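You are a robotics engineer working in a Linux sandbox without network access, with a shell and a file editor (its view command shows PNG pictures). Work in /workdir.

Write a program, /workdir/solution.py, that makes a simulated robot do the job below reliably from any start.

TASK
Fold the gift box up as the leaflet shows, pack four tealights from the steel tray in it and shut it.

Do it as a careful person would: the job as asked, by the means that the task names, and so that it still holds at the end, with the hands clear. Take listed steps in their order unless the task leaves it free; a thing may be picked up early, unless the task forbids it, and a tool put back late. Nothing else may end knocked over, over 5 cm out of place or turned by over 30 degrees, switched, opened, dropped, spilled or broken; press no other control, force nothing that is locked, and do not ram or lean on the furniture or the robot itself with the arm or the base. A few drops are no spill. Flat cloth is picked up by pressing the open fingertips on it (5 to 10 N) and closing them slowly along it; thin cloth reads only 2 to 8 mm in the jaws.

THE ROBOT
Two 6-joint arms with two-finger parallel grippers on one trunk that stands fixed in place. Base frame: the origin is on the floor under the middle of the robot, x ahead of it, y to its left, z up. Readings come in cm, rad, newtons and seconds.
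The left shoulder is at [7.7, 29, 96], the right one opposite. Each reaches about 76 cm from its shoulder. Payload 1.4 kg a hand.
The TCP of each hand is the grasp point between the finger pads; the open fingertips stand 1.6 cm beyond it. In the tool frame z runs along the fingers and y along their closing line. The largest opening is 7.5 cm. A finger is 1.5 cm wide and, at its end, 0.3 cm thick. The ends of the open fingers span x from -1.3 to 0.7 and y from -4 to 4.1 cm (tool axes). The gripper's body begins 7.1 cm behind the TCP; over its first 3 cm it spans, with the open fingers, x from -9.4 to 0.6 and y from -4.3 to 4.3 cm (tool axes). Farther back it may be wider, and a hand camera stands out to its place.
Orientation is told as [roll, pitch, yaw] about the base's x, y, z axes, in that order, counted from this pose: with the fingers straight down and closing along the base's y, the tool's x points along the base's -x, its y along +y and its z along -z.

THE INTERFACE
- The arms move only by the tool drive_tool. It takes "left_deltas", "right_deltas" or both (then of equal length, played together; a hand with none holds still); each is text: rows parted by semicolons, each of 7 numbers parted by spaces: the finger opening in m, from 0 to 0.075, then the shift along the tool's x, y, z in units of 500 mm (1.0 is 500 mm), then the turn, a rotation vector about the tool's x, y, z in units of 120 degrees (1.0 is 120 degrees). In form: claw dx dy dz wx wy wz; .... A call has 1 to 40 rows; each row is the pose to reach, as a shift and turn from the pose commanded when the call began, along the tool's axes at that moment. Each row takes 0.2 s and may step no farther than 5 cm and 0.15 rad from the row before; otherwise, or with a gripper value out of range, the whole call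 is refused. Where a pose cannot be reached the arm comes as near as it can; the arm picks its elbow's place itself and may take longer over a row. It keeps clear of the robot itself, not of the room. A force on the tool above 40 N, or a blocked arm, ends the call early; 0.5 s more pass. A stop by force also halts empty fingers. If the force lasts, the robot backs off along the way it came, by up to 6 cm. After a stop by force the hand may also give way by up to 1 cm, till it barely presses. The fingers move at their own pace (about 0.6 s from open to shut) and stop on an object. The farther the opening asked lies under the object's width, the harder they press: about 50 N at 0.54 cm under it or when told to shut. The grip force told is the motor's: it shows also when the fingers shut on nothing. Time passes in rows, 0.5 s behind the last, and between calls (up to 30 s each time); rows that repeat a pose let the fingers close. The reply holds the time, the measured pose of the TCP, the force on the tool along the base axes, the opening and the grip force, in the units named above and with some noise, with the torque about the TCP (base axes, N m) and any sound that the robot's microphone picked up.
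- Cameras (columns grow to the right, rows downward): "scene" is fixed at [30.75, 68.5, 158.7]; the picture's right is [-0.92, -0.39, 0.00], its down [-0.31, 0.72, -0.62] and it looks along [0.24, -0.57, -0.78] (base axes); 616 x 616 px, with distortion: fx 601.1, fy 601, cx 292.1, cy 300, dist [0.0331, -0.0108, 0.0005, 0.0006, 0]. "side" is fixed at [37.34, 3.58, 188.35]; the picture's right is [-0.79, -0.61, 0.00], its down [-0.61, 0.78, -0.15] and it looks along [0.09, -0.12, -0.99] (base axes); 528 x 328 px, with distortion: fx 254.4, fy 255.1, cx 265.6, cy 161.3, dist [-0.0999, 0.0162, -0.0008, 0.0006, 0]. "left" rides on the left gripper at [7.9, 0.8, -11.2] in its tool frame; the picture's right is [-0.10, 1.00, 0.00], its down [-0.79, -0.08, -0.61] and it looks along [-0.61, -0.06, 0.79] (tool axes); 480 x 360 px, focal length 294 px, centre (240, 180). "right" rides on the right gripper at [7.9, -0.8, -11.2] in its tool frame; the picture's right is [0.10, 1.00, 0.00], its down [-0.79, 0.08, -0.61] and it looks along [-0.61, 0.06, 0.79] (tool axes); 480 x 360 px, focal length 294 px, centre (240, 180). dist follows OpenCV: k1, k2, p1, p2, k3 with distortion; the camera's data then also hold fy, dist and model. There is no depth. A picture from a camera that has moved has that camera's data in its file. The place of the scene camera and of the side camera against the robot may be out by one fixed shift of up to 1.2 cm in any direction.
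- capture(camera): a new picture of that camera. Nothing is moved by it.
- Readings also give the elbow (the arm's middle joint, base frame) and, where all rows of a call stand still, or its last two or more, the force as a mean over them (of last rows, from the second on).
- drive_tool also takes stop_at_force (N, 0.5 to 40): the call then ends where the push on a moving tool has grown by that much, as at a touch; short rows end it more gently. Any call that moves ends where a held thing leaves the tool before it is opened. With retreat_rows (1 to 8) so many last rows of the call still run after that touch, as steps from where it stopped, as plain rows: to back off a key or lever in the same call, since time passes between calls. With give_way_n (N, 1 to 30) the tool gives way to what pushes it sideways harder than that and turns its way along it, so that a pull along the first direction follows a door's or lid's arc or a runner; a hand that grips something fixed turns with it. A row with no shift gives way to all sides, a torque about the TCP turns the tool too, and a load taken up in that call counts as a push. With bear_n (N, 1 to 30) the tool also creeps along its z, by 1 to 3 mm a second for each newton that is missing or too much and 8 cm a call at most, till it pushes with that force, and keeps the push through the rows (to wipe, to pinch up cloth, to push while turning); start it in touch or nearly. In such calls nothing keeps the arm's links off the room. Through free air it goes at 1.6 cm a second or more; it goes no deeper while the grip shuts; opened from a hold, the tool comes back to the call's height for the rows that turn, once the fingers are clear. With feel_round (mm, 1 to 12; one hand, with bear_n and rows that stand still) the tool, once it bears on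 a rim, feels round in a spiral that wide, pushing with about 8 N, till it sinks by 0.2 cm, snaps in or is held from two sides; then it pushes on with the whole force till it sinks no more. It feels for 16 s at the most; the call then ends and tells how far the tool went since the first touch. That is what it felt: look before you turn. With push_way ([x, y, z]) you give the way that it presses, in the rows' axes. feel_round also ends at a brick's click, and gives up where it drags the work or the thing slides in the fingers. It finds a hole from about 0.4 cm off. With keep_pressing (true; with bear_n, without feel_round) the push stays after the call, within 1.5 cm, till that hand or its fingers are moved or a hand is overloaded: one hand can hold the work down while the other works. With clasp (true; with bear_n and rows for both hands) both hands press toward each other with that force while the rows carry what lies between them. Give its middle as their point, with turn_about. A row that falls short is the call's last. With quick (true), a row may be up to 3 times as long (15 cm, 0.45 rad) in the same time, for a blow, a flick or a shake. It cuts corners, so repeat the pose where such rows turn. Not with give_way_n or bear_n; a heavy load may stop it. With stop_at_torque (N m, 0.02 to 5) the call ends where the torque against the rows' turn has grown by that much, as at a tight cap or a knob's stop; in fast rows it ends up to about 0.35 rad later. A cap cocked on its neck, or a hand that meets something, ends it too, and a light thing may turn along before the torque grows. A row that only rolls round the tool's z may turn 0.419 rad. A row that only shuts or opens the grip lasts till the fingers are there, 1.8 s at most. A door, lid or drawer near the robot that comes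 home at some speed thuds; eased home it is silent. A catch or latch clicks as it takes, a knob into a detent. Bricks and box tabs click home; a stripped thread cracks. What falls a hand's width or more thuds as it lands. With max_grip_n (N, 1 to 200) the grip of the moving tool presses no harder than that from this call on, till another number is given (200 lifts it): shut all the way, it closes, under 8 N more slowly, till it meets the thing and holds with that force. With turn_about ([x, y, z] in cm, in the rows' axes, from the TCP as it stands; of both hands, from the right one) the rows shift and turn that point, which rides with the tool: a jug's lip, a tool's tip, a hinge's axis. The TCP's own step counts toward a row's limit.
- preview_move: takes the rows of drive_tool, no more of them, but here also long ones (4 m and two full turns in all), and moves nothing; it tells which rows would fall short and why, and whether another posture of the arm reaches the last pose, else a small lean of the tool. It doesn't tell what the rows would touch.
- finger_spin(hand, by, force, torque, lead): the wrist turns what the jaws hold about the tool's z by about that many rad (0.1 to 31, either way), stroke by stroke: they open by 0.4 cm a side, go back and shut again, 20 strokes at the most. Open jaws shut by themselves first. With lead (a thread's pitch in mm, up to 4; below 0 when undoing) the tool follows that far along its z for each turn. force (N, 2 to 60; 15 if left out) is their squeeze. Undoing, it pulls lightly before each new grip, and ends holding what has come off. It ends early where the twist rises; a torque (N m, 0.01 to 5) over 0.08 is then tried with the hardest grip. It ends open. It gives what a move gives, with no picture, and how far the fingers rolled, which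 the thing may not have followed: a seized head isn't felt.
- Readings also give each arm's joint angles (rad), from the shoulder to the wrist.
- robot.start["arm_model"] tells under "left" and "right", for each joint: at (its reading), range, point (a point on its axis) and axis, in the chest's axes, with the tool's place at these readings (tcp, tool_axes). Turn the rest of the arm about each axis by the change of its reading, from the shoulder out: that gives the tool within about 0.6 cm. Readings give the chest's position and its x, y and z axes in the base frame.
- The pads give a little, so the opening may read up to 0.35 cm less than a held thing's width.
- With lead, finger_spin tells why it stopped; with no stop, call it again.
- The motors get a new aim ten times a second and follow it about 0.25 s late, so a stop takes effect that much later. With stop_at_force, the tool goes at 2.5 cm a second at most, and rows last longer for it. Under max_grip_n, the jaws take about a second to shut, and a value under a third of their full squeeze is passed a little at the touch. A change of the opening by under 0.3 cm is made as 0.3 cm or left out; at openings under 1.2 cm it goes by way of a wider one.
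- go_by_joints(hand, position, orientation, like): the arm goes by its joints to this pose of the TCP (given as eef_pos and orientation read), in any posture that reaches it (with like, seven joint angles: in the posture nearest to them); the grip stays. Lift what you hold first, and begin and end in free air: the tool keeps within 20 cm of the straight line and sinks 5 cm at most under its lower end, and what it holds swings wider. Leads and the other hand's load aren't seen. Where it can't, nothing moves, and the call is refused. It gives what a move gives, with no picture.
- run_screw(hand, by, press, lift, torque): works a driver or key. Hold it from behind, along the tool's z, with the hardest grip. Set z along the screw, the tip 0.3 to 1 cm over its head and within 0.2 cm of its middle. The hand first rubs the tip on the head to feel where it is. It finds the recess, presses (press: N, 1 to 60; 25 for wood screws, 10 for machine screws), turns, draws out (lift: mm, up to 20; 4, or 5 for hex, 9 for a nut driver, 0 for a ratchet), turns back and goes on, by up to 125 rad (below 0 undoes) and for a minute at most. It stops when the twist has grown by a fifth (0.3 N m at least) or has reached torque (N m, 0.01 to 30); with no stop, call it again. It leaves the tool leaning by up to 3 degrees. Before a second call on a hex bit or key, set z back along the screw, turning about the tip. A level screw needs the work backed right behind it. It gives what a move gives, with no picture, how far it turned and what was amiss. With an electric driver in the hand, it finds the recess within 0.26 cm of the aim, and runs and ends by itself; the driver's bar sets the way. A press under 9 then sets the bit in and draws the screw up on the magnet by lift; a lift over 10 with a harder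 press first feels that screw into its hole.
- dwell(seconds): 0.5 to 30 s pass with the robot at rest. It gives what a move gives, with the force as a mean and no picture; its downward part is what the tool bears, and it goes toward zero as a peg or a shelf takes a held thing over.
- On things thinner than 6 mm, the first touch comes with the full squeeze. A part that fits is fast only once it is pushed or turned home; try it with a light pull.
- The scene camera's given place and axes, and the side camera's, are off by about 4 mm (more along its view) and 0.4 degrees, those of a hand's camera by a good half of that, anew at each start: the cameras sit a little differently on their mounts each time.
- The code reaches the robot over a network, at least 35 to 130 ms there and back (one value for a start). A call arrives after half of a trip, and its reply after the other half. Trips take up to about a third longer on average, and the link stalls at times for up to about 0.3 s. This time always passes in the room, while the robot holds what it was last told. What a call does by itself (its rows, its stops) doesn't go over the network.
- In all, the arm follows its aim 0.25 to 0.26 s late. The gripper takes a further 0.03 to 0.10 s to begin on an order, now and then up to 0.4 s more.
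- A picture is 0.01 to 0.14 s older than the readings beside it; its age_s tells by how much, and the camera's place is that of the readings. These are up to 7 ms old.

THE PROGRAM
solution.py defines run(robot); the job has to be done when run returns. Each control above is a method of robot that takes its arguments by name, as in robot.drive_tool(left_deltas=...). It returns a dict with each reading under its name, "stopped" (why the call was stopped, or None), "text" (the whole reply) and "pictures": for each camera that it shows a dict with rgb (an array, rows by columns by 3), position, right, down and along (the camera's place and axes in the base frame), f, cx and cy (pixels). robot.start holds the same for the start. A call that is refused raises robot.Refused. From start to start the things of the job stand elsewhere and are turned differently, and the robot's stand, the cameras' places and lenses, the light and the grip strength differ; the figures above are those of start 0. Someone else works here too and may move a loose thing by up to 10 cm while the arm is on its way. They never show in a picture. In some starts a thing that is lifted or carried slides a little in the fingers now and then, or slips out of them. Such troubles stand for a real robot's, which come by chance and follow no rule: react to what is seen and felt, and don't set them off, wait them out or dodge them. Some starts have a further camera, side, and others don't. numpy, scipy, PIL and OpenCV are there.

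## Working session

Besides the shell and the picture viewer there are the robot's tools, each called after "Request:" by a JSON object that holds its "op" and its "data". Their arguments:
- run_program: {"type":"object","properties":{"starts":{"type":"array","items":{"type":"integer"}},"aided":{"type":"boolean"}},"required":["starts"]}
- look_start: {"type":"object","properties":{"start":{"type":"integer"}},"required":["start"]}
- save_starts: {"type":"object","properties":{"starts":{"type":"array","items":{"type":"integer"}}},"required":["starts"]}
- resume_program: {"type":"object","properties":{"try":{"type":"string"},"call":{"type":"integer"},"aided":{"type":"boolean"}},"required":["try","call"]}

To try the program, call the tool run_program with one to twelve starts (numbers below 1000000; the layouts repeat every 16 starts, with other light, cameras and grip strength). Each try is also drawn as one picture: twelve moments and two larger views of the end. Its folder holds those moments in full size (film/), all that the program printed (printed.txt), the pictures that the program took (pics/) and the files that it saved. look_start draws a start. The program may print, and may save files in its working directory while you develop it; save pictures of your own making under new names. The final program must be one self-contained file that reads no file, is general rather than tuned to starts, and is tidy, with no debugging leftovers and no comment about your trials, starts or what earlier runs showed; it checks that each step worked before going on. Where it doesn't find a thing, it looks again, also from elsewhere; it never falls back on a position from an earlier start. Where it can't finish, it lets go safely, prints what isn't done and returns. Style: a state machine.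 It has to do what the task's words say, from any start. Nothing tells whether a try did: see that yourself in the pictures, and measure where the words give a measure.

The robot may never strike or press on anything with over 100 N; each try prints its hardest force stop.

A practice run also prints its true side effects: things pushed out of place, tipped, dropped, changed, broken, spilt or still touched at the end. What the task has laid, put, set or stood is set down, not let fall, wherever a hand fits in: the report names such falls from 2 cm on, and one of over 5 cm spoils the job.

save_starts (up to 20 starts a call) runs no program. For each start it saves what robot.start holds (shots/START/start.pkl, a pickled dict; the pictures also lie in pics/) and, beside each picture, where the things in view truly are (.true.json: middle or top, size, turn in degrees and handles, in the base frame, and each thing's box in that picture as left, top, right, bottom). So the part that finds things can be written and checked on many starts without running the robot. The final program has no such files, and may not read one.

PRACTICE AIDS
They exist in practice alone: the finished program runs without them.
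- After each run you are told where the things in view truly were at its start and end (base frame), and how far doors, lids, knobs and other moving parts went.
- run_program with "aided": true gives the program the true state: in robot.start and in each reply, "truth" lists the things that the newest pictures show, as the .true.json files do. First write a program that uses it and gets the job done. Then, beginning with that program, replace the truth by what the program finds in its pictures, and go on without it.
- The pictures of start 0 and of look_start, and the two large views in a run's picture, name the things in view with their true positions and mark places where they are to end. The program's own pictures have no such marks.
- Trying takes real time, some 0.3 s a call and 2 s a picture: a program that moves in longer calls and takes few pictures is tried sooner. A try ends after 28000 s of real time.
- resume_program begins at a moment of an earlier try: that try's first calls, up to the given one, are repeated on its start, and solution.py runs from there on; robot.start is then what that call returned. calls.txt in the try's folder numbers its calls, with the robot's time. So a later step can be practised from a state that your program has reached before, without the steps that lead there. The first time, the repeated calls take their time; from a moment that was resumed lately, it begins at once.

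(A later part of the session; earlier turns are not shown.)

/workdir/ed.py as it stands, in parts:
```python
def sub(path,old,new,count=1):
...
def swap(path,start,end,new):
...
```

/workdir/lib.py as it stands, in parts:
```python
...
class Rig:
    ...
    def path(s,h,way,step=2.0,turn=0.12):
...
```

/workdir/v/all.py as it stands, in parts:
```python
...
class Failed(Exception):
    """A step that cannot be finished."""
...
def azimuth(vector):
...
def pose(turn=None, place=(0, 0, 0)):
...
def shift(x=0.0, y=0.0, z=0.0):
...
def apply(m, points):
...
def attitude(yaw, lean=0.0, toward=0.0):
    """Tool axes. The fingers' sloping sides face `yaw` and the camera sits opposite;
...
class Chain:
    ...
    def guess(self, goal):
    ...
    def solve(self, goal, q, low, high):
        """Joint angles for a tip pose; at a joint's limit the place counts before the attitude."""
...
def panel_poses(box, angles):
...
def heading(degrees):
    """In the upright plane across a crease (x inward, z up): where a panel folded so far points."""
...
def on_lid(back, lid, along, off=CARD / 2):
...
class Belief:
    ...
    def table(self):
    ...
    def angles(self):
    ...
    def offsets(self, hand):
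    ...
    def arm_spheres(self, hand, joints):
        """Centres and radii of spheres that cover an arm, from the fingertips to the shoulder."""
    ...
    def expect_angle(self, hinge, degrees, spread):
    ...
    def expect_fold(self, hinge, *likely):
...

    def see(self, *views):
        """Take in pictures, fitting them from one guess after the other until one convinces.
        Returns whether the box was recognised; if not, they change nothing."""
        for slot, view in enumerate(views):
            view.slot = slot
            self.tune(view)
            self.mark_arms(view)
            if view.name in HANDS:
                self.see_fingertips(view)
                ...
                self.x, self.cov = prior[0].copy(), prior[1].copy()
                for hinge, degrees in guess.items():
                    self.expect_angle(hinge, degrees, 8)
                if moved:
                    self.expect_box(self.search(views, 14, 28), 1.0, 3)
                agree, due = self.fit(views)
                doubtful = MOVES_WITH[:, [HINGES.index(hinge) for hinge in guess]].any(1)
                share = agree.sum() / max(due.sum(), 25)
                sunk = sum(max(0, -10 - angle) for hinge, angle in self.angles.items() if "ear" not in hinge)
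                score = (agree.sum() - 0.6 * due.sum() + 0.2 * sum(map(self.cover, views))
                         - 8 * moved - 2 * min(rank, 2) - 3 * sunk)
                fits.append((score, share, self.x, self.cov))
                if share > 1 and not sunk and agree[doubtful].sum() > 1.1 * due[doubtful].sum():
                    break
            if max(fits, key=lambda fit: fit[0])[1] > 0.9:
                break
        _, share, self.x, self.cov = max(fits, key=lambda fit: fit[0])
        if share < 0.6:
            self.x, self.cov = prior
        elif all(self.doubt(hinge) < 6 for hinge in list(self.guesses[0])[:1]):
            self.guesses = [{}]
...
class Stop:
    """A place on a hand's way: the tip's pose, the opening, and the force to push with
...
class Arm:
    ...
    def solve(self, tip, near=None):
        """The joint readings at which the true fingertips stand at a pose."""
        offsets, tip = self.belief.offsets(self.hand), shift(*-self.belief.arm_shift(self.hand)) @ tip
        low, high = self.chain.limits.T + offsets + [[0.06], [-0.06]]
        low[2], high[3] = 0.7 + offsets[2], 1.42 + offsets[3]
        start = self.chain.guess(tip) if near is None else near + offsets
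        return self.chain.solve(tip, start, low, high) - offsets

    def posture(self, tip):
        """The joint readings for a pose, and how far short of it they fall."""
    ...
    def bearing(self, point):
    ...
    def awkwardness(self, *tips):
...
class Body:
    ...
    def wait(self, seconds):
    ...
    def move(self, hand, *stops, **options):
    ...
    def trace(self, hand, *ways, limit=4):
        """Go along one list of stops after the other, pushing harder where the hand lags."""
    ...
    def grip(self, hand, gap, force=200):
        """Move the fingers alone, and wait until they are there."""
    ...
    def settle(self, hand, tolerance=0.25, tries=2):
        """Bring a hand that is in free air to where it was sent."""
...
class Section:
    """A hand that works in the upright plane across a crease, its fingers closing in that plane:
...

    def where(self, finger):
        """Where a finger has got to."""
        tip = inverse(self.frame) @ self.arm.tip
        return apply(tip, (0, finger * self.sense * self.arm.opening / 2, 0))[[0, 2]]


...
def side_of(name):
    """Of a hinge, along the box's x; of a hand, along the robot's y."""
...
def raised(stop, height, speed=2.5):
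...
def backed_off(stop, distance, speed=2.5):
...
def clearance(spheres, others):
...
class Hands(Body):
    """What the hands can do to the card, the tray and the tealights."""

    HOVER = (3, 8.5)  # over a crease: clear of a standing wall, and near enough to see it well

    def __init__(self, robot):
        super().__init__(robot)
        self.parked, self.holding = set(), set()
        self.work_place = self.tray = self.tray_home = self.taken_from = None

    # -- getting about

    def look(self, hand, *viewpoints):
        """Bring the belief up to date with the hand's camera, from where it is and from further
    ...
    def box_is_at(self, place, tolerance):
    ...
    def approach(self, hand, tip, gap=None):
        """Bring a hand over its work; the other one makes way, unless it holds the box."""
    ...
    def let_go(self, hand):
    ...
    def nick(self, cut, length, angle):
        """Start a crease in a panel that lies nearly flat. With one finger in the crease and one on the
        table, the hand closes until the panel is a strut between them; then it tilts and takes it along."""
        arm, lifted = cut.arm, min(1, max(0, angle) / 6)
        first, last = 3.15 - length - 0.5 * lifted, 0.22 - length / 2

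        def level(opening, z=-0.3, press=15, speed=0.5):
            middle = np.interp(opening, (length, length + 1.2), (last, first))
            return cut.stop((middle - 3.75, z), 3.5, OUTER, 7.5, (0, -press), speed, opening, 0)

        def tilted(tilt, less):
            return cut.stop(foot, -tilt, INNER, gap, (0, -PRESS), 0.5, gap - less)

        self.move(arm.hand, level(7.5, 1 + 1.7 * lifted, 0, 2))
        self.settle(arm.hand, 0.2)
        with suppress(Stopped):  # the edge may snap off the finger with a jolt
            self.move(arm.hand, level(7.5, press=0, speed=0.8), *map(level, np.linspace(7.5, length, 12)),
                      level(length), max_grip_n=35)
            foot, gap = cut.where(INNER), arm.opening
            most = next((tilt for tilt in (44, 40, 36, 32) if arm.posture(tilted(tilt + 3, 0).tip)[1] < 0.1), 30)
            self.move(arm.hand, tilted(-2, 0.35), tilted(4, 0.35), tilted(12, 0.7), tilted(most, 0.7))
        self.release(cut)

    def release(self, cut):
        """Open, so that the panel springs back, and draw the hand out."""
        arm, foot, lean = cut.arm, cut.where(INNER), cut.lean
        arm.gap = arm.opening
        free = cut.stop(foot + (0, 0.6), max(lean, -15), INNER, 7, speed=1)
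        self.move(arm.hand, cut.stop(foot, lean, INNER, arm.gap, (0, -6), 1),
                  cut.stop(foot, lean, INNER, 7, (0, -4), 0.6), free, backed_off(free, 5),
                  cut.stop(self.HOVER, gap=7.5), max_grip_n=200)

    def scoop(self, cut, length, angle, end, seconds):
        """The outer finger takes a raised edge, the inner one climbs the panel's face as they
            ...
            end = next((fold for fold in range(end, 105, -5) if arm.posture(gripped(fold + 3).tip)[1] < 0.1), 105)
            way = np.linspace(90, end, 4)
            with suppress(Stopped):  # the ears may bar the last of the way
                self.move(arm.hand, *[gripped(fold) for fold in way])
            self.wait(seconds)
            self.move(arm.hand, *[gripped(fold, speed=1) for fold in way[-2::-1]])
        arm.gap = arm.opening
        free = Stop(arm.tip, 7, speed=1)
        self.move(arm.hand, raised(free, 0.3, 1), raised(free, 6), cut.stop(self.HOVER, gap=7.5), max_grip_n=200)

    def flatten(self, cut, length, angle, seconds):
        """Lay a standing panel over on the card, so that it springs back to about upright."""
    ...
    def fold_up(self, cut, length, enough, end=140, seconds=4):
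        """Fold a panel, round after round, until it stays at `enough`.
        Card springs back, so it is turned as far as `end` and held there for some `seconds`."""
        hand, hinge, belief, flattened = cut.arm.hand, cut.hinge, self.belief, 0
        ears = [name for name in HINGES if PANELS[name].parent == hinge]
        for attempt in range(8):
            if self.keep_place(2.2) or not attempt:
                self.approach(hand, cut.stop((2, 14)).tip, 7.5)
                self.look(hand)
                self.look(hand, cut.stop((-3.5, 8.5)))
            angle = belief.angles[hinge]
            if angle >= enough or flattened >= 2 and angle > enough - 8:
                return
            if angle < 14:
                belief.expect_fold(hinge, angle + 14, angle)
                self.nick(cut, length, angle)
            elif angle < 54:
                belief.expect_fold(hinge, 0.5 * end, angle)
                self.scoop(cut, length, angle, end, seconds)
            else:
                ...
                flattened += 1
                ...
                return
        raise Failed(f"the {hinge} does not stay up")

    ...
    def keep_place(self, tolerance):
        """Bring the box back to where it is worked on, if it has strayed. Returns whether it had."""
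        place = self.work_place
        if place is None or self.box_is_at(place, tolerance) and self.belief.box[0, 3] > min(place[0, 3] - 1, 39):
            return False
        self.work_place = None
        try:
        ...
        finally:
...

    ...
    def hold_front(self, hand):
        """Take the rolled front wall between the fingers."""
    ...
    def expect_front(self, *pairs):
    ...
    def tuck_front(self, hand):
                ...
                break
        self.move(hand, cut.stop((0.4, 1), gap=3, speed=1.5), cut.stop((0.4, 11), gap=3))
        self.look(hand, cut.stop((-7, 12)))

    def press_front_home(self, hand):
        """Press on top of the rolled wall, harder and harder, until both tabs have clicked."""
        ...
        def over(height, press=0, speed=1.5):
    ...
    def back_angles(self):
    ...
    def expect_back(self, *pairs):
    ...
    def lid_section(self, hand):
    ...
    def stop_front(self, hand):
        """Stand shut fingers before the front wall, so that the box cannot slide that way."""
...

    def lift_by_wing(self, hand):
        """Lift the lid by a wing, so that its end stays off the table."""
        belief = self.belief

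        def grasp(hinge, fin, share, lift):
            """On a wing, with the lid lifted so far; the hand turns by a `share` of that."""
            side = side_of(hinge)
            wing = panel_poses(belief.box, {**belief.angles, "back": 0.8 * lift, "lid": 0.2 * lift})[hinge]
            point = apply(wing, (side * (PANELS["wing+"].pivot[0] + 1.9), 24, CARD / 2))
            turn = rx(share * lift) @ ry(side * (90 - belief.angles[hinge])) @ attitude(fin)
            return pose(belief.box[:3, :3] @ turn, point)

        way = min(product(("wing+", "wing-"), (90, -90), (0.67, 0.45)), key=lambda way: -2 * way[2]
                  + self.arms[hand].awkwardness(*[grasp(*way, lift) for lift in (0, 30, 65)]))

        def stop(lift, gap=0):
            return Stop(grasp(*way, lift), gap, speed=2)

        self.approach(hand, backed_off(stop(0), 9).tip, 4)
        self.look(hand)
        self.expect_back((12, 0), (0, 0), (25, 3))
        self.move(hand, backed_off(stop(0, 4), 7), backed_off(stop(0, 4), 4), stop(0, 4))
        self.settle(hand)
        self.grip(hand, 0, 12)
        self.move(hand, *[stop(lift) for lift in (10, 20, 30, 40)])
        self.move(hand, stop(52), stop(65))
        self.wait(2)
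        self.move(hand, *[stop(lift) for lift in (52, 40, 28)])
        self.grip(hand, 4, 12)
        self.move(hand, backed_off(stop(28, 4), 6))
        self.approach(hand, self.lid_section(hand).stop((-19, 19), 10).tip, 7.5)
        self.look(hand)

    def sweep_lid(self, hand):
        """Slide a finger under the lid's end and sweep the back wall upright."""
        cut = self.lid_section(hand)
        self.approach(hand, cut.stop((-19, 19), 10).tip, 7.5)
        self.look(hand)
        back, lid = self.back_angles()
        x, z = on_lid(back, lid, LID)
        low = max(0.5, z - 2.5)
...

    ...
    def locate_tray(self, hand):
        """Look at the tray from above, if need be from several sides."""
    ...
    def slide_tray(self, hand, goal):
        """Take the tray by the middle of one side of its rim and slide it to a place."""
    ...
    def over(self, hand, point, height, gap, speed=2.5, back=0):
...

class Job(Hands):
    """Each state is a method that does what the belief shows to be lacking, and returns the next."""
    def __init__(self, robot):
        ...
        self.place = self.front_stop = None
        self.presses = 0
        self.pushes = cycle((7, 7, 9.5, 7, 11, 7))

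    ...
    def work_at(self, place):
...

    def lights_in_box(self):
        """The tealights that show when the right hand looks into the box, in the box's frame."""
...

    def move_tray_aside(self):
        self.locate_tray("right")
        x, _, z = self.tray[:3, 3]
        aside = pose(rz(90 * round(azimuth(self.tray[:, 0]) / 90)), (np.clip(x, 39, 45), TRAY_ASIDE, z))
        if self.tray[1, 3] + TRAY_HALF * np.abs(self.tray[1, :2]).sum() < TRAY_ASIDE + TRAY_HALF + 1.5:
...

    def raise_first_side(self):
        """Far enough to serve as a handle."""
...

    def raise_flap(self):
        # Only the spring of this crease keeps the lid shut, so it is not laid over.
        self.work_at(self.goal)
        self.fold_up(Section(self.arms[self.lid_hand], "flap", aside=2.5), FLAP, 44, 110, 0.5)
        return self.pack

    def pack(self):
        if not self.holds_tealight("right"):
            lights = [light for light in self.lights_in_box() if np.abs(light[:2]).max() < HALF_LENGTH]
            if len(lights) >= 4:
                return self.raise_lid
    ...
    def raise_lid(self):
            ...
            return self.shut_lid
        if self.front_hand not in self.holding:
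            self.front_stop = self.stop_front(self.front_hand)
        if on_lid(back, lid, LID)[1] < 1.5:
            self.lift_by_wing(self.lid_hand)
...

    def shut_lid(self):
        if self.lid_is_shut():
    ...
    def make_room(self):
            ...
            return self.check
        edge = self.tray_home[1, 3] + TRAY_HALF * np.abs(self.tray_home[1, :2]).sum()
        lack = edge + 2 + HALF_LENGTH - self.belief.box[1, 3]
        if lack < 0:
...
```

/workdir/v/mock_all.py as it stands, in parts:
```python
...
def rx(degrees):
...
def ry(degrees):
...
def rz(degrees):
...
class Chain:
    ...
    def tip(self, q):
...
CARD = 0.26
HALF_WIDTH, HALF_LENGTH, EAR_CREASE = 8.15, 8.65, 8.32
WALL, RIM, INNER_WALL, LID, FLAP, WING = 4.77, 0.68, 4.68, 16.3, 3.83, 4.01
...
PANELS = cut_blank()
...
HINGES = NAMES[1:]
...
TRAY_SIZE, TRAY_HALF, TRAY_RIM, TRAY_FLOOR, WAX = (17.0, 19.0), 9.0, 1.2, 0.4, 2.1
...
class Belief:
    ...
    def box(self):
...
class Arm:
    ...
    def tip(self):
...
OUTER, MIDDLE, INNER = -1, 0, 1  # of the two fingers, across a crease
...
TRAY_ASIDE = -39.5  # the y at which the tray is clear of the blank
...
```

View /workdir/v/a.png

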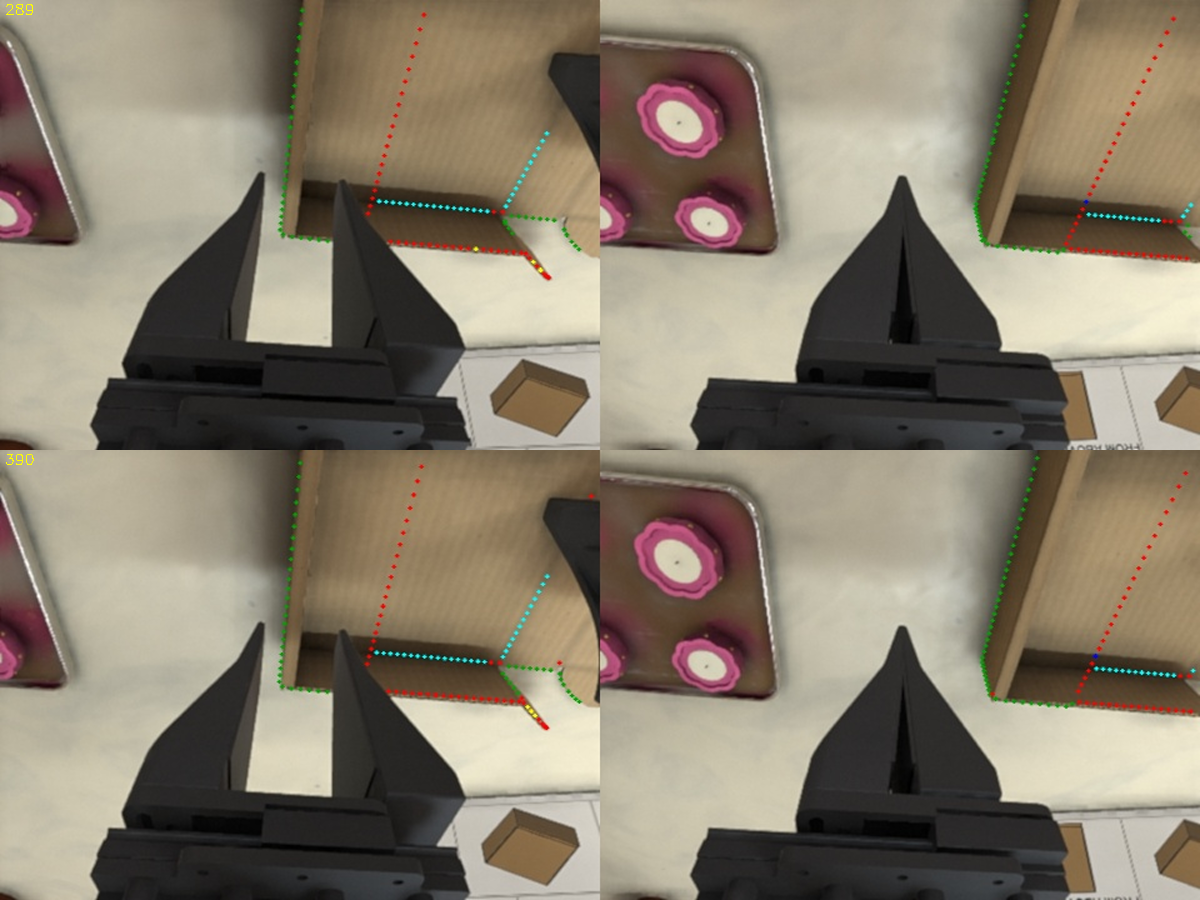

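```bash
cd /workdir && cat t_bench.py | head -50; OMP_NUM_THREADS=1 python t_bench.py -d 106_13_289 | cut -c1-220 | tail -20; sed -n '/def card_edges/,/def find_tealights/p' src/c_pictures.py
```

```text
"""Vision bench on saved looks with healed priors: t_bench.py [-q] [-d] [every] runs..."""
from t_see import *
import multiprocessing as mp
if os.environ.get('J'): Belief.JITTER_SPREAD=[float(os.environ['J'].split(',')[0])]*3+[float(os.environ['J'].split(',')[1])]*3
def one(f):
    d,b,v=load(f); G=list(b.guesses[0]); now=d['now']
    if (not G and '-all' not in sys.argv) or ('084_start9' in f and int(f[-7:-4])>236): return None
    for h,a in b.angles.items():
        if h not in G and h in now and abs(a-now[h])>6 and h not in('rim','inner'):
            child=PANELS[h].parent in G and 'ear' in h
            if child: b.expect_angle(h,a-12 if a>-5 else now[h]+12,10)
            elif not any(PANELS[g].parent==h for g in G) or abs(a-now[h])>20: b.expect_angle(h,now[h]+2,3)
    if len(G)==1 and 'ear' in G[0]: b.guesses=[{G[0]:x} for x in (80,b.guesses[1][G[0]] if b.guesses[1][G[0]]<5 else 0,-30,25,50,105)]
    dev.FITS.clear(); t=time.process_time(); ok=b.see(*d['views']); best=max(dev.FITS,key=lambda f:f[0]-.6*f[1])
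    A=b.angles; err={h:A[h]-now[h] for h in d['fresh'] if h not in('rim','inner')}
    if 'rim' in G: err['roll']=A['rim']+A['inner']-now['rim']-now['inner']
    tag=f[5:8]+'_'+f.split('start')[1].replace('/looks/','_')[:-4]
    if '-d' in sys.argv: cv2.imwrite('v/see_%s.png'%tag,np.hstack([draw(b,v) for v in d['views']]))
    main=[err[h] for h in G+['roll'] if h in err]
    bad=' '.join('%s%+.0f(%.0f)'%(short(h),e,now.get(h,now['rim']+now['inner'])) for h,e in err.items() if abs(e)>(7 if h in G+['roll'] else 12))
    return tag,d['where'].split('/')[-2],best,len(dev.FITS),ok,main,bad,time.process_time()-t
if __name__=='__main__':
    files=[]
    for a in sys.argv[1:]:
        if a[0]=='-': continue
        p=a.split('_'); files+=sorted(glob.glob('runs/%s_start%s/looks/%s.pkl'%(p[0],p[1] if len(p)>1 else '*',p[2] if len(p)>2 else '[0-9]*')))
    cv2.setNumThreads(0)
    with mp.Pool(2) as P: R=[r for r in P.map(one,files,4) if r]
    if '-q' not in sys.argv: print('; '.join('%s %s %s%s'%(r[0],r[1][-6:],r[6],'' if r[4] else ' LOST') for r in R if r[6] or not r[4]))
    e=np.abs(np.concatenate([r[5] for r in R]))
    print(len(R),'looks; main err med %.1f p90 %.1f >7: %d >15: %d; flagged %d lost %d; share med %.2f p5 %.2f; fits %.1f cpu %.1f'%(np.median(e),np.percentile(e,90),(e>7).sum(),(e>15).sum(),sum(bool(r[6]) for r in R),sum(not r[4] for r in R),*np.percentile([r[2][0]/max(25,r[2][1]) for r in R],[50,5]),np.mean([r[3] for r in R]),np.mean([r[7] for r in R])))
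106_13_289 _front roll-93(179)
1 looks; main err med 47.8 p90 83.9 >7: 1 >15: 1; flagged 1 lost 0; share med 0.92 p5 0.92; fits 6.0 cpu 1.3
    def card_edges(self, camera, poses):
        """The card's edges and creases that should show: points, pixels, outward normals in the
        picture, panel indices, kinds, and pixels per cm."""
        parts = [(apply(poses[name], panel.samples), panel.tangents @ poses[name][:3, :3].T,
                  np.tile(poses[name][:3, 2], (len(panel.samples), 1)), panel.on_crease,
                  np.full(len(panel.samples), i)) for i, (name, panel) in enumerate(PANELS.items())]
        parts = [np.concatenate(part) for part in zip(*parts)]
        shown = self.inside(self.project(camera, parts[0]), 6)
        points, tangents, faces, creased, index = (part[shown] for part in parts)
        sight, outward = points - camera[:3, 3], np.cross(tangents, faces)
        scales = self.focal[0] / (sight @ camera[:3, 2])
        facing = -(sight * outward).sum(1) / np.linalg.norm(np.cross(sight, tangents), axis=1)
        from_above = (sight * faces).sum(1) < 0
        cut = ~creased & (facing * CARD * scales > 1.6)
        height = np.select([cut, creased & from_above], [0.5, 1], from_above != (facing > 0))
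        points = points + faces * CARD * height[:, None]
        pixels = self.project(camera, points)
        along = self.project(camera, points + 0.05 * tangents) - pixels
        along /= np.linalg.norm(along, axis=1)[:, None] + 1e-9
        normals = np.c_[-along[:, 1], along[:, 0]] * np.where(from_above, 1, -1)[:, None]
        steps = np.array([np.where(cut, 0, np.where(creased, -0.3 * scales, -1)),
                          np.full(len(cut), 2.5), np.full(len(cut), 5.0)])
        probes = (pixels + steps[..., None] * normals).reshape(-1, 2)
        hit, depth = (a.reshape(3, -1) for a in first_hits(poses, camera[:3, 3], self.rays(camera, probes)))
        kinds = np.select([
            (hit[0] != index) | (depth[0] < self.focal[0] / scales - 1.5),
            cut & (hit[1] != PARENTS[index]) & ((hit[2] < 0) | (depth[2] > depth[0] + 0.6) | (hit[2] == index)),
            (hit[1] < 0) & (hit[2] < 0),
            (hit[1] >= 0) & (hit[2] >= 0) & (depth[1] > depth[0] + 2),
            creased & from_above & (hit[2] == PARENTS[index]) & (scales > 6) & ~np.isin(index, TWIN_CREASES)],
            [-1, CUT, FREE, BACKED, CREASE], -1)
        keep = kinds >= 0
        if keep.any():
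            keep &= self.sample(pixels[None], self.arms)[0] < 0.5
        return [a[keep] for a in (points, pixels, normals, index, kinds, scales)]

    def find_edges(self, pixels, normals, kinds, scales, reach):
        """How far along its normal each edge is found, and whether it is found."""
        steps = np.arange(-reach - 12, reach + 12.01, 0.5)
        lines = pixels[:, None] + steps[:, None] * normals[:, None]
        along = (np.c_[-normals[:, 1], normals[:, 0]] * np.clip(0.15 * scales, 0.75, 3)[:, None])[:, None]
        strips = np.array([self.sample(lines + k * along) for k in (-2, -1, 0, 1, 2)])
        tones, free = strips.mean(0), self.sample(lines, self.arms) < 0.5
        bends = np.abs(strips[:3, ..., 2] - 2 * strips[1:4, ..., 2] + strips[2:, ..., 2]).mean(0)
        rows, middle = np.arange(len(pixels))[:, None], np.arange(24, len(steps) - 24)

        def at(offset, layer=tones):
            return layer[rows, middle + np.round(2 * np.reshape(offset, (-1, 1))).astype(int)]

        near, far, change = (at(-3) + at(-2)) / 2, (at(3) + at(2)) / 2, at(1) - at(-1)
        onto_table = self.is_card(near) & (near[..., 0] - far[..., 0] > 0.1)
        width = np.clip(np.where(kinds == CUT, 0.27, 0.45) * scales, 2.5, 12)
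        before, after = at(-width), at(width)
        dip = (np.minimum(before, after) - (at(-width / 3) + at(0) + at(width / 3)) / 3)[..., 2]
        flutes = (sum(at(width * k / 6, bends) for k in range(-2, 3)) / 5
                  - np.maximum(at(-width, bends), at(width, bends)) - 0.04)
        score = at(0, free) * np.choose(kinds[:, None], [
            onto_table * (np.maximum(change[..., 2], -0.5 * change[..., 2]) + 0.5 * (near - far)[..., 0]
                          - 0.3 * change[..., 0]),
            (self.is_card(near) & self.is_card(far)) * np.abs(change[..., 2]) * 1.4,
            (self.is_card(before) | self.is_card(after)) * (0.6 * np.maximum(dip, 0) + 1.5 * np.maximum(flutes, 0)),
            (self.is_card(before) & self.is_card(after) & (dip < 0.3)) * dip * 3])
        steps = steps[middle]
        best = np.argmax(score * (1 - 0.4 * (steps / reach) ** 2), 1)
        peak = np.clip(best, 1, len(steps) - 2)
        a, b, c = (score[rows[:, 0], peak + k] for k in (-1, 0, 1))
        fine = np.clip(0.5 * (c - a) / np.maximum(2 * b - a - c, 1e-6), -0.5, 0.5)
        return steps[peak] + 0.5 * fine, (best == peak) & (b > 0.1)

    def on_level(self, camera, pixels, height):
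        """Where the pixels' rays meet a level plane."""
        rays = self.rays(camera, pixels)
        return camera[:3, 3] + rays * (height - camera[2, 3]) / np.minimum(rays[..., 2:], -0.05)

    def find_tealights(self, camera, height):
```

```bash
cd /workdir && export OMP_NUM_THREADS=1 && time python t_bench.py 106 2>&1 | cut -c1-2500 && cat > /tmp/e2.py <<'E'
import sys; sys.path.insert(0,'/workdir')
from ed import *
sub('d','''                score = (agree.sum() - 0.6 * due.sum() + 0.2 * sum(map(self.cover, views))
                         - 8 * moved - 2 * min(rank, 2) - 3 * sunk)
''','''                strayed = sum(max(0, abs(self.angles[hinge] - degrees) - 18) for hinge, degrees in guess.items())
                score = (agree.sum() - 0.6 * due.sum() + 0.2 * sum(map(self.cover, views))
                         - 8 * moved - 2 * min(rank, 2) - 3 * sunk - strayed)
''')
E
python /tmp/e2.py && python t_bench.py 106 2>&1 | cut -c1-2500
```

```text
106_0_546 old_up w++8(0); 106_0_555 old_up w++7(0); 106_0_563 old_up w++7(0); 106_0_609 old_up w++7(13); 106_0_620 old_up w++11(10); 106_0_640 old_up w++10(10); 106_0_652 old_up w++10(10); 106_0_658 old_up w++10(10); 106_0_668 old_up w++10(10); 106_0_678 old_up w++10(10); 106_0_690 old_up w++9(10); 106_0_702 old_up w++8(10); 106_0_709 old_up w++10(10); 106_0_727 old_up w++10(10); 106_0_735 old_up w++10(10); 106_0_746 old_up w++10(10); 106_0_758 old_up w++10(10); 106_0_765 old_up w++11(10); 106_0_793 old_up w++9(10); 106_0_803 old_up w++10(10); 106_0_814 old_up w++9(10); 106_1_474 old_up w++10(0); 106_1_483 old_up w++8(12); 106_1_494 old_up w++7(13); 106_11_157 old_up fe++12(-1); 106_11_536 old_up fl-10(33); 106_11_547 old_up fl-7(52); 106_13_289 _front roll-93(179); 106_13_324 _front roll-92(179); 106_13_390 _front roll-93(179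); 106_13_424 _front roll-92(179); 106_13_460 _front roll-92(179); 106_13_495 _front roll-93(179); 106_13_530 _front roll-94(179); 106_13_566 _front roll-94(179); 106_3_327 _front be--7(57); 106_3_446 old_up fl-7(20); 106_3_454 old_up fl-10(33); 106_7_440 old_up fl-10(35); 106_7_584 ep_lid lid-8(37)
403 looks; main err med 1.2 p90 5.7 >7: 39 >15: 8; flagged 40 lost 0; share med 1.25 p5 0.92; fits 2.2 cpu 0.5
106_0_546 old_up w++8(0); 106_0_555 old_up w++7(0); 106_0_563 old_up w++7(0); 106_0_609 old_up w++7(13); 106_0_620 old_up w++11(10); 106_0_640 old_up w++10(10); 106_0_652 old_up w++10(10); 106_0_658 old_up w++10(10); 106_0_668 old_up w++10(10); 106_0_678 old_up w++10(10); 106_0_690 old_up w++9(10); 106_0_702 old_up w++8(10); 106_0_709 old_up w++10(10); 106_0_727 old_up w++10(10); 106_0_735 old_up w++10(10); 106_0_746 old_up w++10(10); 106_0_758 old_up w++10(10); 106_0_765 old_up w++11(10); 106_0_793 old_up w++9(10); 106_0_803 old_up w++10(10); 106_0_814 old_up w++9(10); 106_1_474 old_up w++10(0); 106_1_483 old_up w++8(12); 106_1_494 old_up w++7(13); 106_11_157 old_up fe++12(-1); 106_11_536 old_up fl-10(33); 106_11_547 old_up fl-7(52); 106_13_324 _front roll-92(179); 106_13_390 _front roll-93(179); 106_13_424 _front roll-92(179); 106_13_460 _front roll-92(179); 106_13_495 _front roll-93(179); 106_13_530 _front roll-92(179); 106_13_566 _front roll-94(179); 106_3_327 _front be--7(57); 106_3_446 old_up fl-7(20); 106_3_454 old_up fl-10(33); 106_7_440 old_up fl-10(35)
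403 looks; main err med 1.1 p90 5.5 >7: 37 >15: 7; flagged 38 lost 0; share med 1.25 p5 0.92; fits 2.2 cpu 0.5
real	1m45.072s
user	3m26.029s
sys	0m0.702s
```

```bash
cd /workdir && cat > /tmp/e3.py <<'E'
import sys; sys.path.insert(0,'/workdir')
from ed import *
sub('d','''                sunk = sum(max(0, -10 - angle) for hinge, angle in self.angles.items() if "ear" not in hinge)
''','''                strain = self.strain()
''')
sub('d','- 3 * sunk - strayed','- 3 * strain - strayed')
sub('d','share > 1 and not sunk and','share > 1 and not strain and')
sub('d','''    def see(self, *views):''','''    def strain(self):
        """By how many degrees the card is believed to be where it cannot stay: in the table,
        or with the front wall upright though the inner wall does not hold it."""
        angles = self.angles
        return (sum(max(0, -10 - angle) for hinge, angle in angles.items() if "ear" not in hinge)
                + max(0, min(angles["front"] - 78, 140 - angles["rim"] - angles["inner"])))

    def see(self, *views):''')
sub('e','''        low[2], high[3] = 0.7 + offsets[2], 1.42 + offsets[3]
''','''        # Pressing with an upright hand takes some spare travel of the wrist; a hand that points back needs none.
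        backward = -tip[:2, 2] @ heading(self.bearing(tip[:3, 3]))
        low[2], high[3] = 0.7 + offsets[2], np.interp(backward, (0.2, 0.45), (1.42, 1.51)) + offsets[3]
''')
sub('e','''    def where(self, finger):''','''    def lookout(self, side):
        """A viewpoint clear of a standing wall that leans to one side of the crease, as far as is easy."""
        stops = {lean: self.stop((3.3 * side, 8.5), -side * lean, gap=7.5 * (side == INNER)) for lean in (0, 12, 24)}
        return stops[min(stops, key=lambda lean: self.arm.awkwardness(stops[lean].tip) - 0.05 * lean)]

    def where(self, finger):''')
sub('f','''    HOVER = (3, 8.5)  # over a crease: clear of a standing wall, and near enough to see it well

''','')
sub('f','''                  cut.stop(self.HOVER, gap=7.5), max_grip_n=200)''','''                  cut.lookout(INNER), max_grip_n=200)''')
sub('f','raised(free, 6), cut.stop(self.HOVER, gap=7.5), max_grip_n=200)','raised(free, 6), cut.lookout(INNER), max_grip_n=200)')
sub('f','''            most = next((tilt for tilt in (44, 40, 36, 32) if arm.posture(tilted(tilt + 3, 0).tip)[1] < 0.1), 30)
            self.move(arm.hand, tilted(-2, 0.35), tilted(4, 0.35), tilted(12, 0.7), tilted(most, 0.7))
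''','''            most = next((tilt for tilt in range(44, 30, -2) if arm.posture(tilted(tilt, 0).tip)[1] < 0.1), 30)
            self.move(arm.hand, tilted(-2, 0.35), tilted(4, 0.35), tilted(12, 0.7), tilted(most, 0.7))
            if arm.squeeze > 3:
                self.wait(3)
''')
swap('f','        hand, hinge, belief, flattened = cut','        raise Failed(f"the {hinge} does not stay up")','''        hand, hinge, belief, flattened, scooped = cut.arm.hand, cut.hinge, self.belief, 0, False
        ears = [name for name in HINGES if PANELS[name].parent == hinge]
        for attempt in range(8):
            if self.keep_place(2.2) or not attempt:
                self.approach(hand, cut.stop((2, 14)).tip, 7.5)
                self.look(hand)
                self.move(hand, cut.lookout(INNER))
                self.look(hand, cut.lookout(OUTER))
            angle = belief.angles[hinge]
            if angle >= enough or flattened >= 2 and angle > enough - 8:
                return
            if angle < (25 if scooped else 14):
                belief.expect_fold(hinge, angle + 14, angle)
                self.nick(cut, length, angle)
                scooped = False
            elif angle < 54:
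                belief.expect_fold(hinge, 0.5 * end, angle)
                self.scoop(cut, length, angle, end, seconds)
                scooped = True
            else:
                belief.expect_fold(hinge, 89, angle)
                for ear in ears:  # they meet the floor and are bent back
                    belief.expect_angle(ear, belief.angles[ear] - 16, 12)
                self.flatten(cut, length, angle, 15 if ears else 4)
                flattened += 1
            self.look(hand, cut.lookout(OUTER))
            if belief.angles[hinge] >= enough:
                return
''')
sub('f','''        if place is None or self.box_is_at(place, tolerance) and self.belief.box[0, 3] > min(place[0, 3] - 1, 39):
            return False
''','''        if place is None:
            return False
        # Nearer, the chest is in the way; farther, the arms hardly reach.
        within = min(place[0, 3] - 1, 39) < self.belief.box[0, 3] < max(place[0, 3] + 1, 41)
        if within and self.box_is_at(place, tolerance):
            return False
''')
sub('f','''        self.move(hand, cut.stop((0.4, 1), gap=3, speed=1.5), cut.stop((0.4, 11), gap=3))
''','''        self.move(hand, cut.stop((0.4, 1), gap=3, speed=1.5), cut.stop((0.4, 11), gap=3))
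        if self.clicks >= 2:
            self.expect_front((90, 180))
''')
swap('g','    def lift_by_wing(','    def sweep_lid(','''    def lift_by_wing(self, hand):
        """Start the back wall's crease, so that the lid's end stays off the table. The wing is taken
        near the lid's own crease, which then has the shorter lever and does not give first."""
        belief, arm, (back, lid) = self.belief, self.arms[hand], self.back_angles()
        other = next(a for a in self.arms.values() if a is not arm)
        taken = belief.arm_spheres(other.hand, other.joints)
        most = np.clip(85 - lid, 45, 58)

        def grasp(hinge, fin, lag, lift):
            """On a wing, with the back wall at `lift`; the hand lags behind the lid's turn."""
            side = side_of(hinge)
            wing = panel_poses(belief.box, {**belief.angles, "back": lift, "lid": lid})[hinge]
            point = apply(wing, (side * (PANELS["wing+"].pivot[0] + 1.9), 18.5, CARD / 2))
            turn = rx(lift + lid - lag * lift / most) @ ry(side * (90 - belief.angles[hinge])) @ attitude(fin)
            return pose(belief.box[:3, :3] @ turn, point)

        def cost(way):
            tips = [grasp(*way, lift) for lift in (back, most / 2, most)]
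            room = clearance(belief.arm_spheres(hand, arm.solve(tips[-1])), taken)
            return arm.awkwardness(*tips) + 0.03 * way[2] - 2 * min(room, 2)

        way = min(product(("wing+", "wing-"), (90, -90), (20, 32)), key=cost)

        def stop(lift, gap=0):
            return Stop(grasp(*way, lift), gap, speed=1.2)

        self.approach(hand, backed_off(stop(back), 9).tip, 4)
        self.look(hand)
        self.expect_back((16, lid), (back, lid), (30, lid + 3), (0, lid + 20))
        self.move(hand, backed_off(stop(back, 4), 7), backed_off(stop(back, 4), 4), stop(back, 4))
        self.settle(hand)
        self.grip(hand, 0, 12)
        self.trace(hand, *[[stop(lift - 8), stop(lift)] for lift in np.linspace(back, most, 4)[1:]], limit=3)
        self.wait(3)
        self.move(hand, *[stop(lift) for lift in np.linspace(most, 26, 4)[1:]])
        self.grip(hand, 4, 12)
        self.move(hand, backed_off(stop(26, 4), 7))
        self.approach(hand, self.lid_section(hand).stop((-19, 19), 10).tip, 7.5)
        self.look(hand)

''')
sub('h','''        self.presses = 0
''','''        self.presses, self.lifted = 0, False
''')
swap('h','        if self.front_hand not in self.holding:\n            self.front_stop = self.stop_front(self.front_hand)\n        if on_lid','    def shut_lid(','''        if self.lifted and on_lid(back, lid, LID)[1] > 1.5:
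            self.lifted = False
            self.front_stop = self.stop_front(self.front_hand)
            self.sweep_lid(self.lid_hand)
        else:
            self.hold_front(self.front_hand)
            self.lift_by_wing(self.lid_hand)
            self.let_go(self.front_hand)
            self.lifted = True
        return self.raise_lid

''')
swap('h','    def move_tray_aside(','    def raise_first_side(','''    def move_tray_aside(self):
        return self.raise_first_side if self.tray_is_aside() else self.move_tray_aside

''')
sub('h','''    def lights_in_box(self):''','''    def tray_is_aside(self):
        """Whether the tray is seen to be clear of the blank; if it is not, it is slid aside."""
        self.locate_tray("right")
        if left_rim(self.tray) < TRAY_ASIDE + TRAY_HALF + 1.5:
            return True
        x, _, z = self.tray[:3, 3]
        square = rz(90 * round(azimuth(self.tray[:, 0]) / 90))
        self.slide_tray("right", pose(square, (np.clip(x, 39, 45), TRAY_ASIDE, z)))
        return False

    def lights_in_box(self):''')
sub('h','''class Job(Hands):''','''def left_rim(tray):
    return tray[1, 3] + TRAY_HALF * np.abs(tray[1, :2]).sum()


class Job(Hands):''')
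sub('h','''        edge = self.tray_home[1, 3] + TRAY_HALF * np.abs(self.tray_home[1, :2]).sum()
        lack = edge + 2 + HALF_LENGTH''','''        lack = left_rim(self.tray_home) + 2 + HALF_LENGTH''')
swap('h','    def raise_flap(','    def pack(','''    def raise_flap(self):
        if not self.tray_is_aside():
            return self.raise_flap
        end = apply(self.goal, PANELS["flap"].corners)[:, 1].min()
        self.work_at(shift(y=max(0, left_rim(self.tray) + 4.2 - end)) @ self.goal)  # room for a finger
        # Only the spring of this crease keeps the lid shut, so it is not laid over.
        self.fold_up(Section(self.arms[self.lid_hand], "flap", aside=2.5), FLAP, 44, 110, 0.5)
        return self.pack

''')
E
python /tmp/e3.py && grep -n "def heading" -A3 src/*.py; grep -n "TRAY_HALF =" src/*.py; timeout 500 python mock.py 0 13 2>&1 | tail -12 | cut -c1-200; ls runs/106_start0/cp runs/106_start7/cp runs/106_start15/cp | grep -E "wings|flap|lid" | tr '\n' ' '
```

```text
src/b_box.py:106:def heading(degrees):
src/b_box.py-107-    """In the upright plane across a crease (x inward, z up): where a panel folded so far points."""
src/b_box.py-108-    return np.array([-cos(degrees), sin(degrees)])
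src/b_box.py-109-
== layout 0 calls 605 pics 126 robot s 969 cpu 8 goal [41.5  6. ]
     raise_near_side/raise_side/fold_up {'short_deg': 4.4}
     fold_front_ears/right_walls/right_wall {'short_deg': 5.4}
     roll_front_wall/right_walls/right_wall {'short_deg': 5.4}
     raise_wings/fold_up/flatten {'short_deg': 9.7}
     raise_lid/lift_by_wing {'arms': 0.7}
== layout 13 calls 612 pics 128 robot s 996 cpu 8 goal [37.7 -4.5]
     raise_near_side/raise_side/fold_up {'short_deg': 4.4}
     raise_front_wall/sweep_front {'wrist_y': -38.8}
     raise_lid/lift_by_wing {'arms': 1.3}
{'find_things': 4, 'move_tray_aside': 25, 'raise_first_side': 52, 'raise_far_side': 94, 'raise_near_side': 53, 'fold_front_ears': 107, 'raise_front_wall': 45, 'roll_front_wall': 115, 'fold_back_ears':
395_raise_wings.pkl 495_raise_wings.pkl 622_raise_wings.pkl 711_raise_wings.pkl 353_raise_wings.pkl 452_raise_flap.pkl 559_raise_flap.pkl 673_raise_flap.pkl 805_raise_flap.pkl 325_raise_wings.pkl 404_raise_flap.pkl 538_raise_lid.pkl 560_raise_lid.pkl 568_raise_lid.pkl 576_raise_lid.pkl 584_raise_lid.pkl 
```

```bash
cd /workdir && wc -l src/*.py && grep -n "heading" src/*.py
```

```text
   174 src/a_geometry.py
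   123 src/b_box.py
   241 src/c_pictures.py
   320 src/d_belief.py
   320 src/e_arms.py
   485 src/f_folding.py
   253 src/g_packing.py
   326 src/h_job.py
  2242 total
src/b_box.py:106:def heading(degrees):
src/b_box.py:114:    return [0, CARD / 2] + heading(total) @ lengths + off * heading(total[-1] - 90)
src/e_arms.py:54:        backward = -tip[:2, 2] @ heading(self.bearing(tip[:3, 3]))
src/f_folding.py:405:        push = np.interp(front + roll, (84, 100, 110, 160), (1.5, 4, 7.5, 5)) * heading(front + 0.7 * roll + 90)
src/f_folding.py:439:            point, outward = on_inner_wall(front, roll, 3.6, off), heading(front - 90)
src/f_folding.py:442:            return cut.stop(point, lean, INNER, gap, push * heading(min(front + roll + 100, 265)), 1 if push else 2)
src/g_packing.py:77:        self.move(hand, *[cut.stop(on_lid(b, l, along), lean, OUTER, 7.5, 0.5 * heading(b + l + 90), 2)
src/g_packing.py:92:            inward = heading(back + lid + 90)
```

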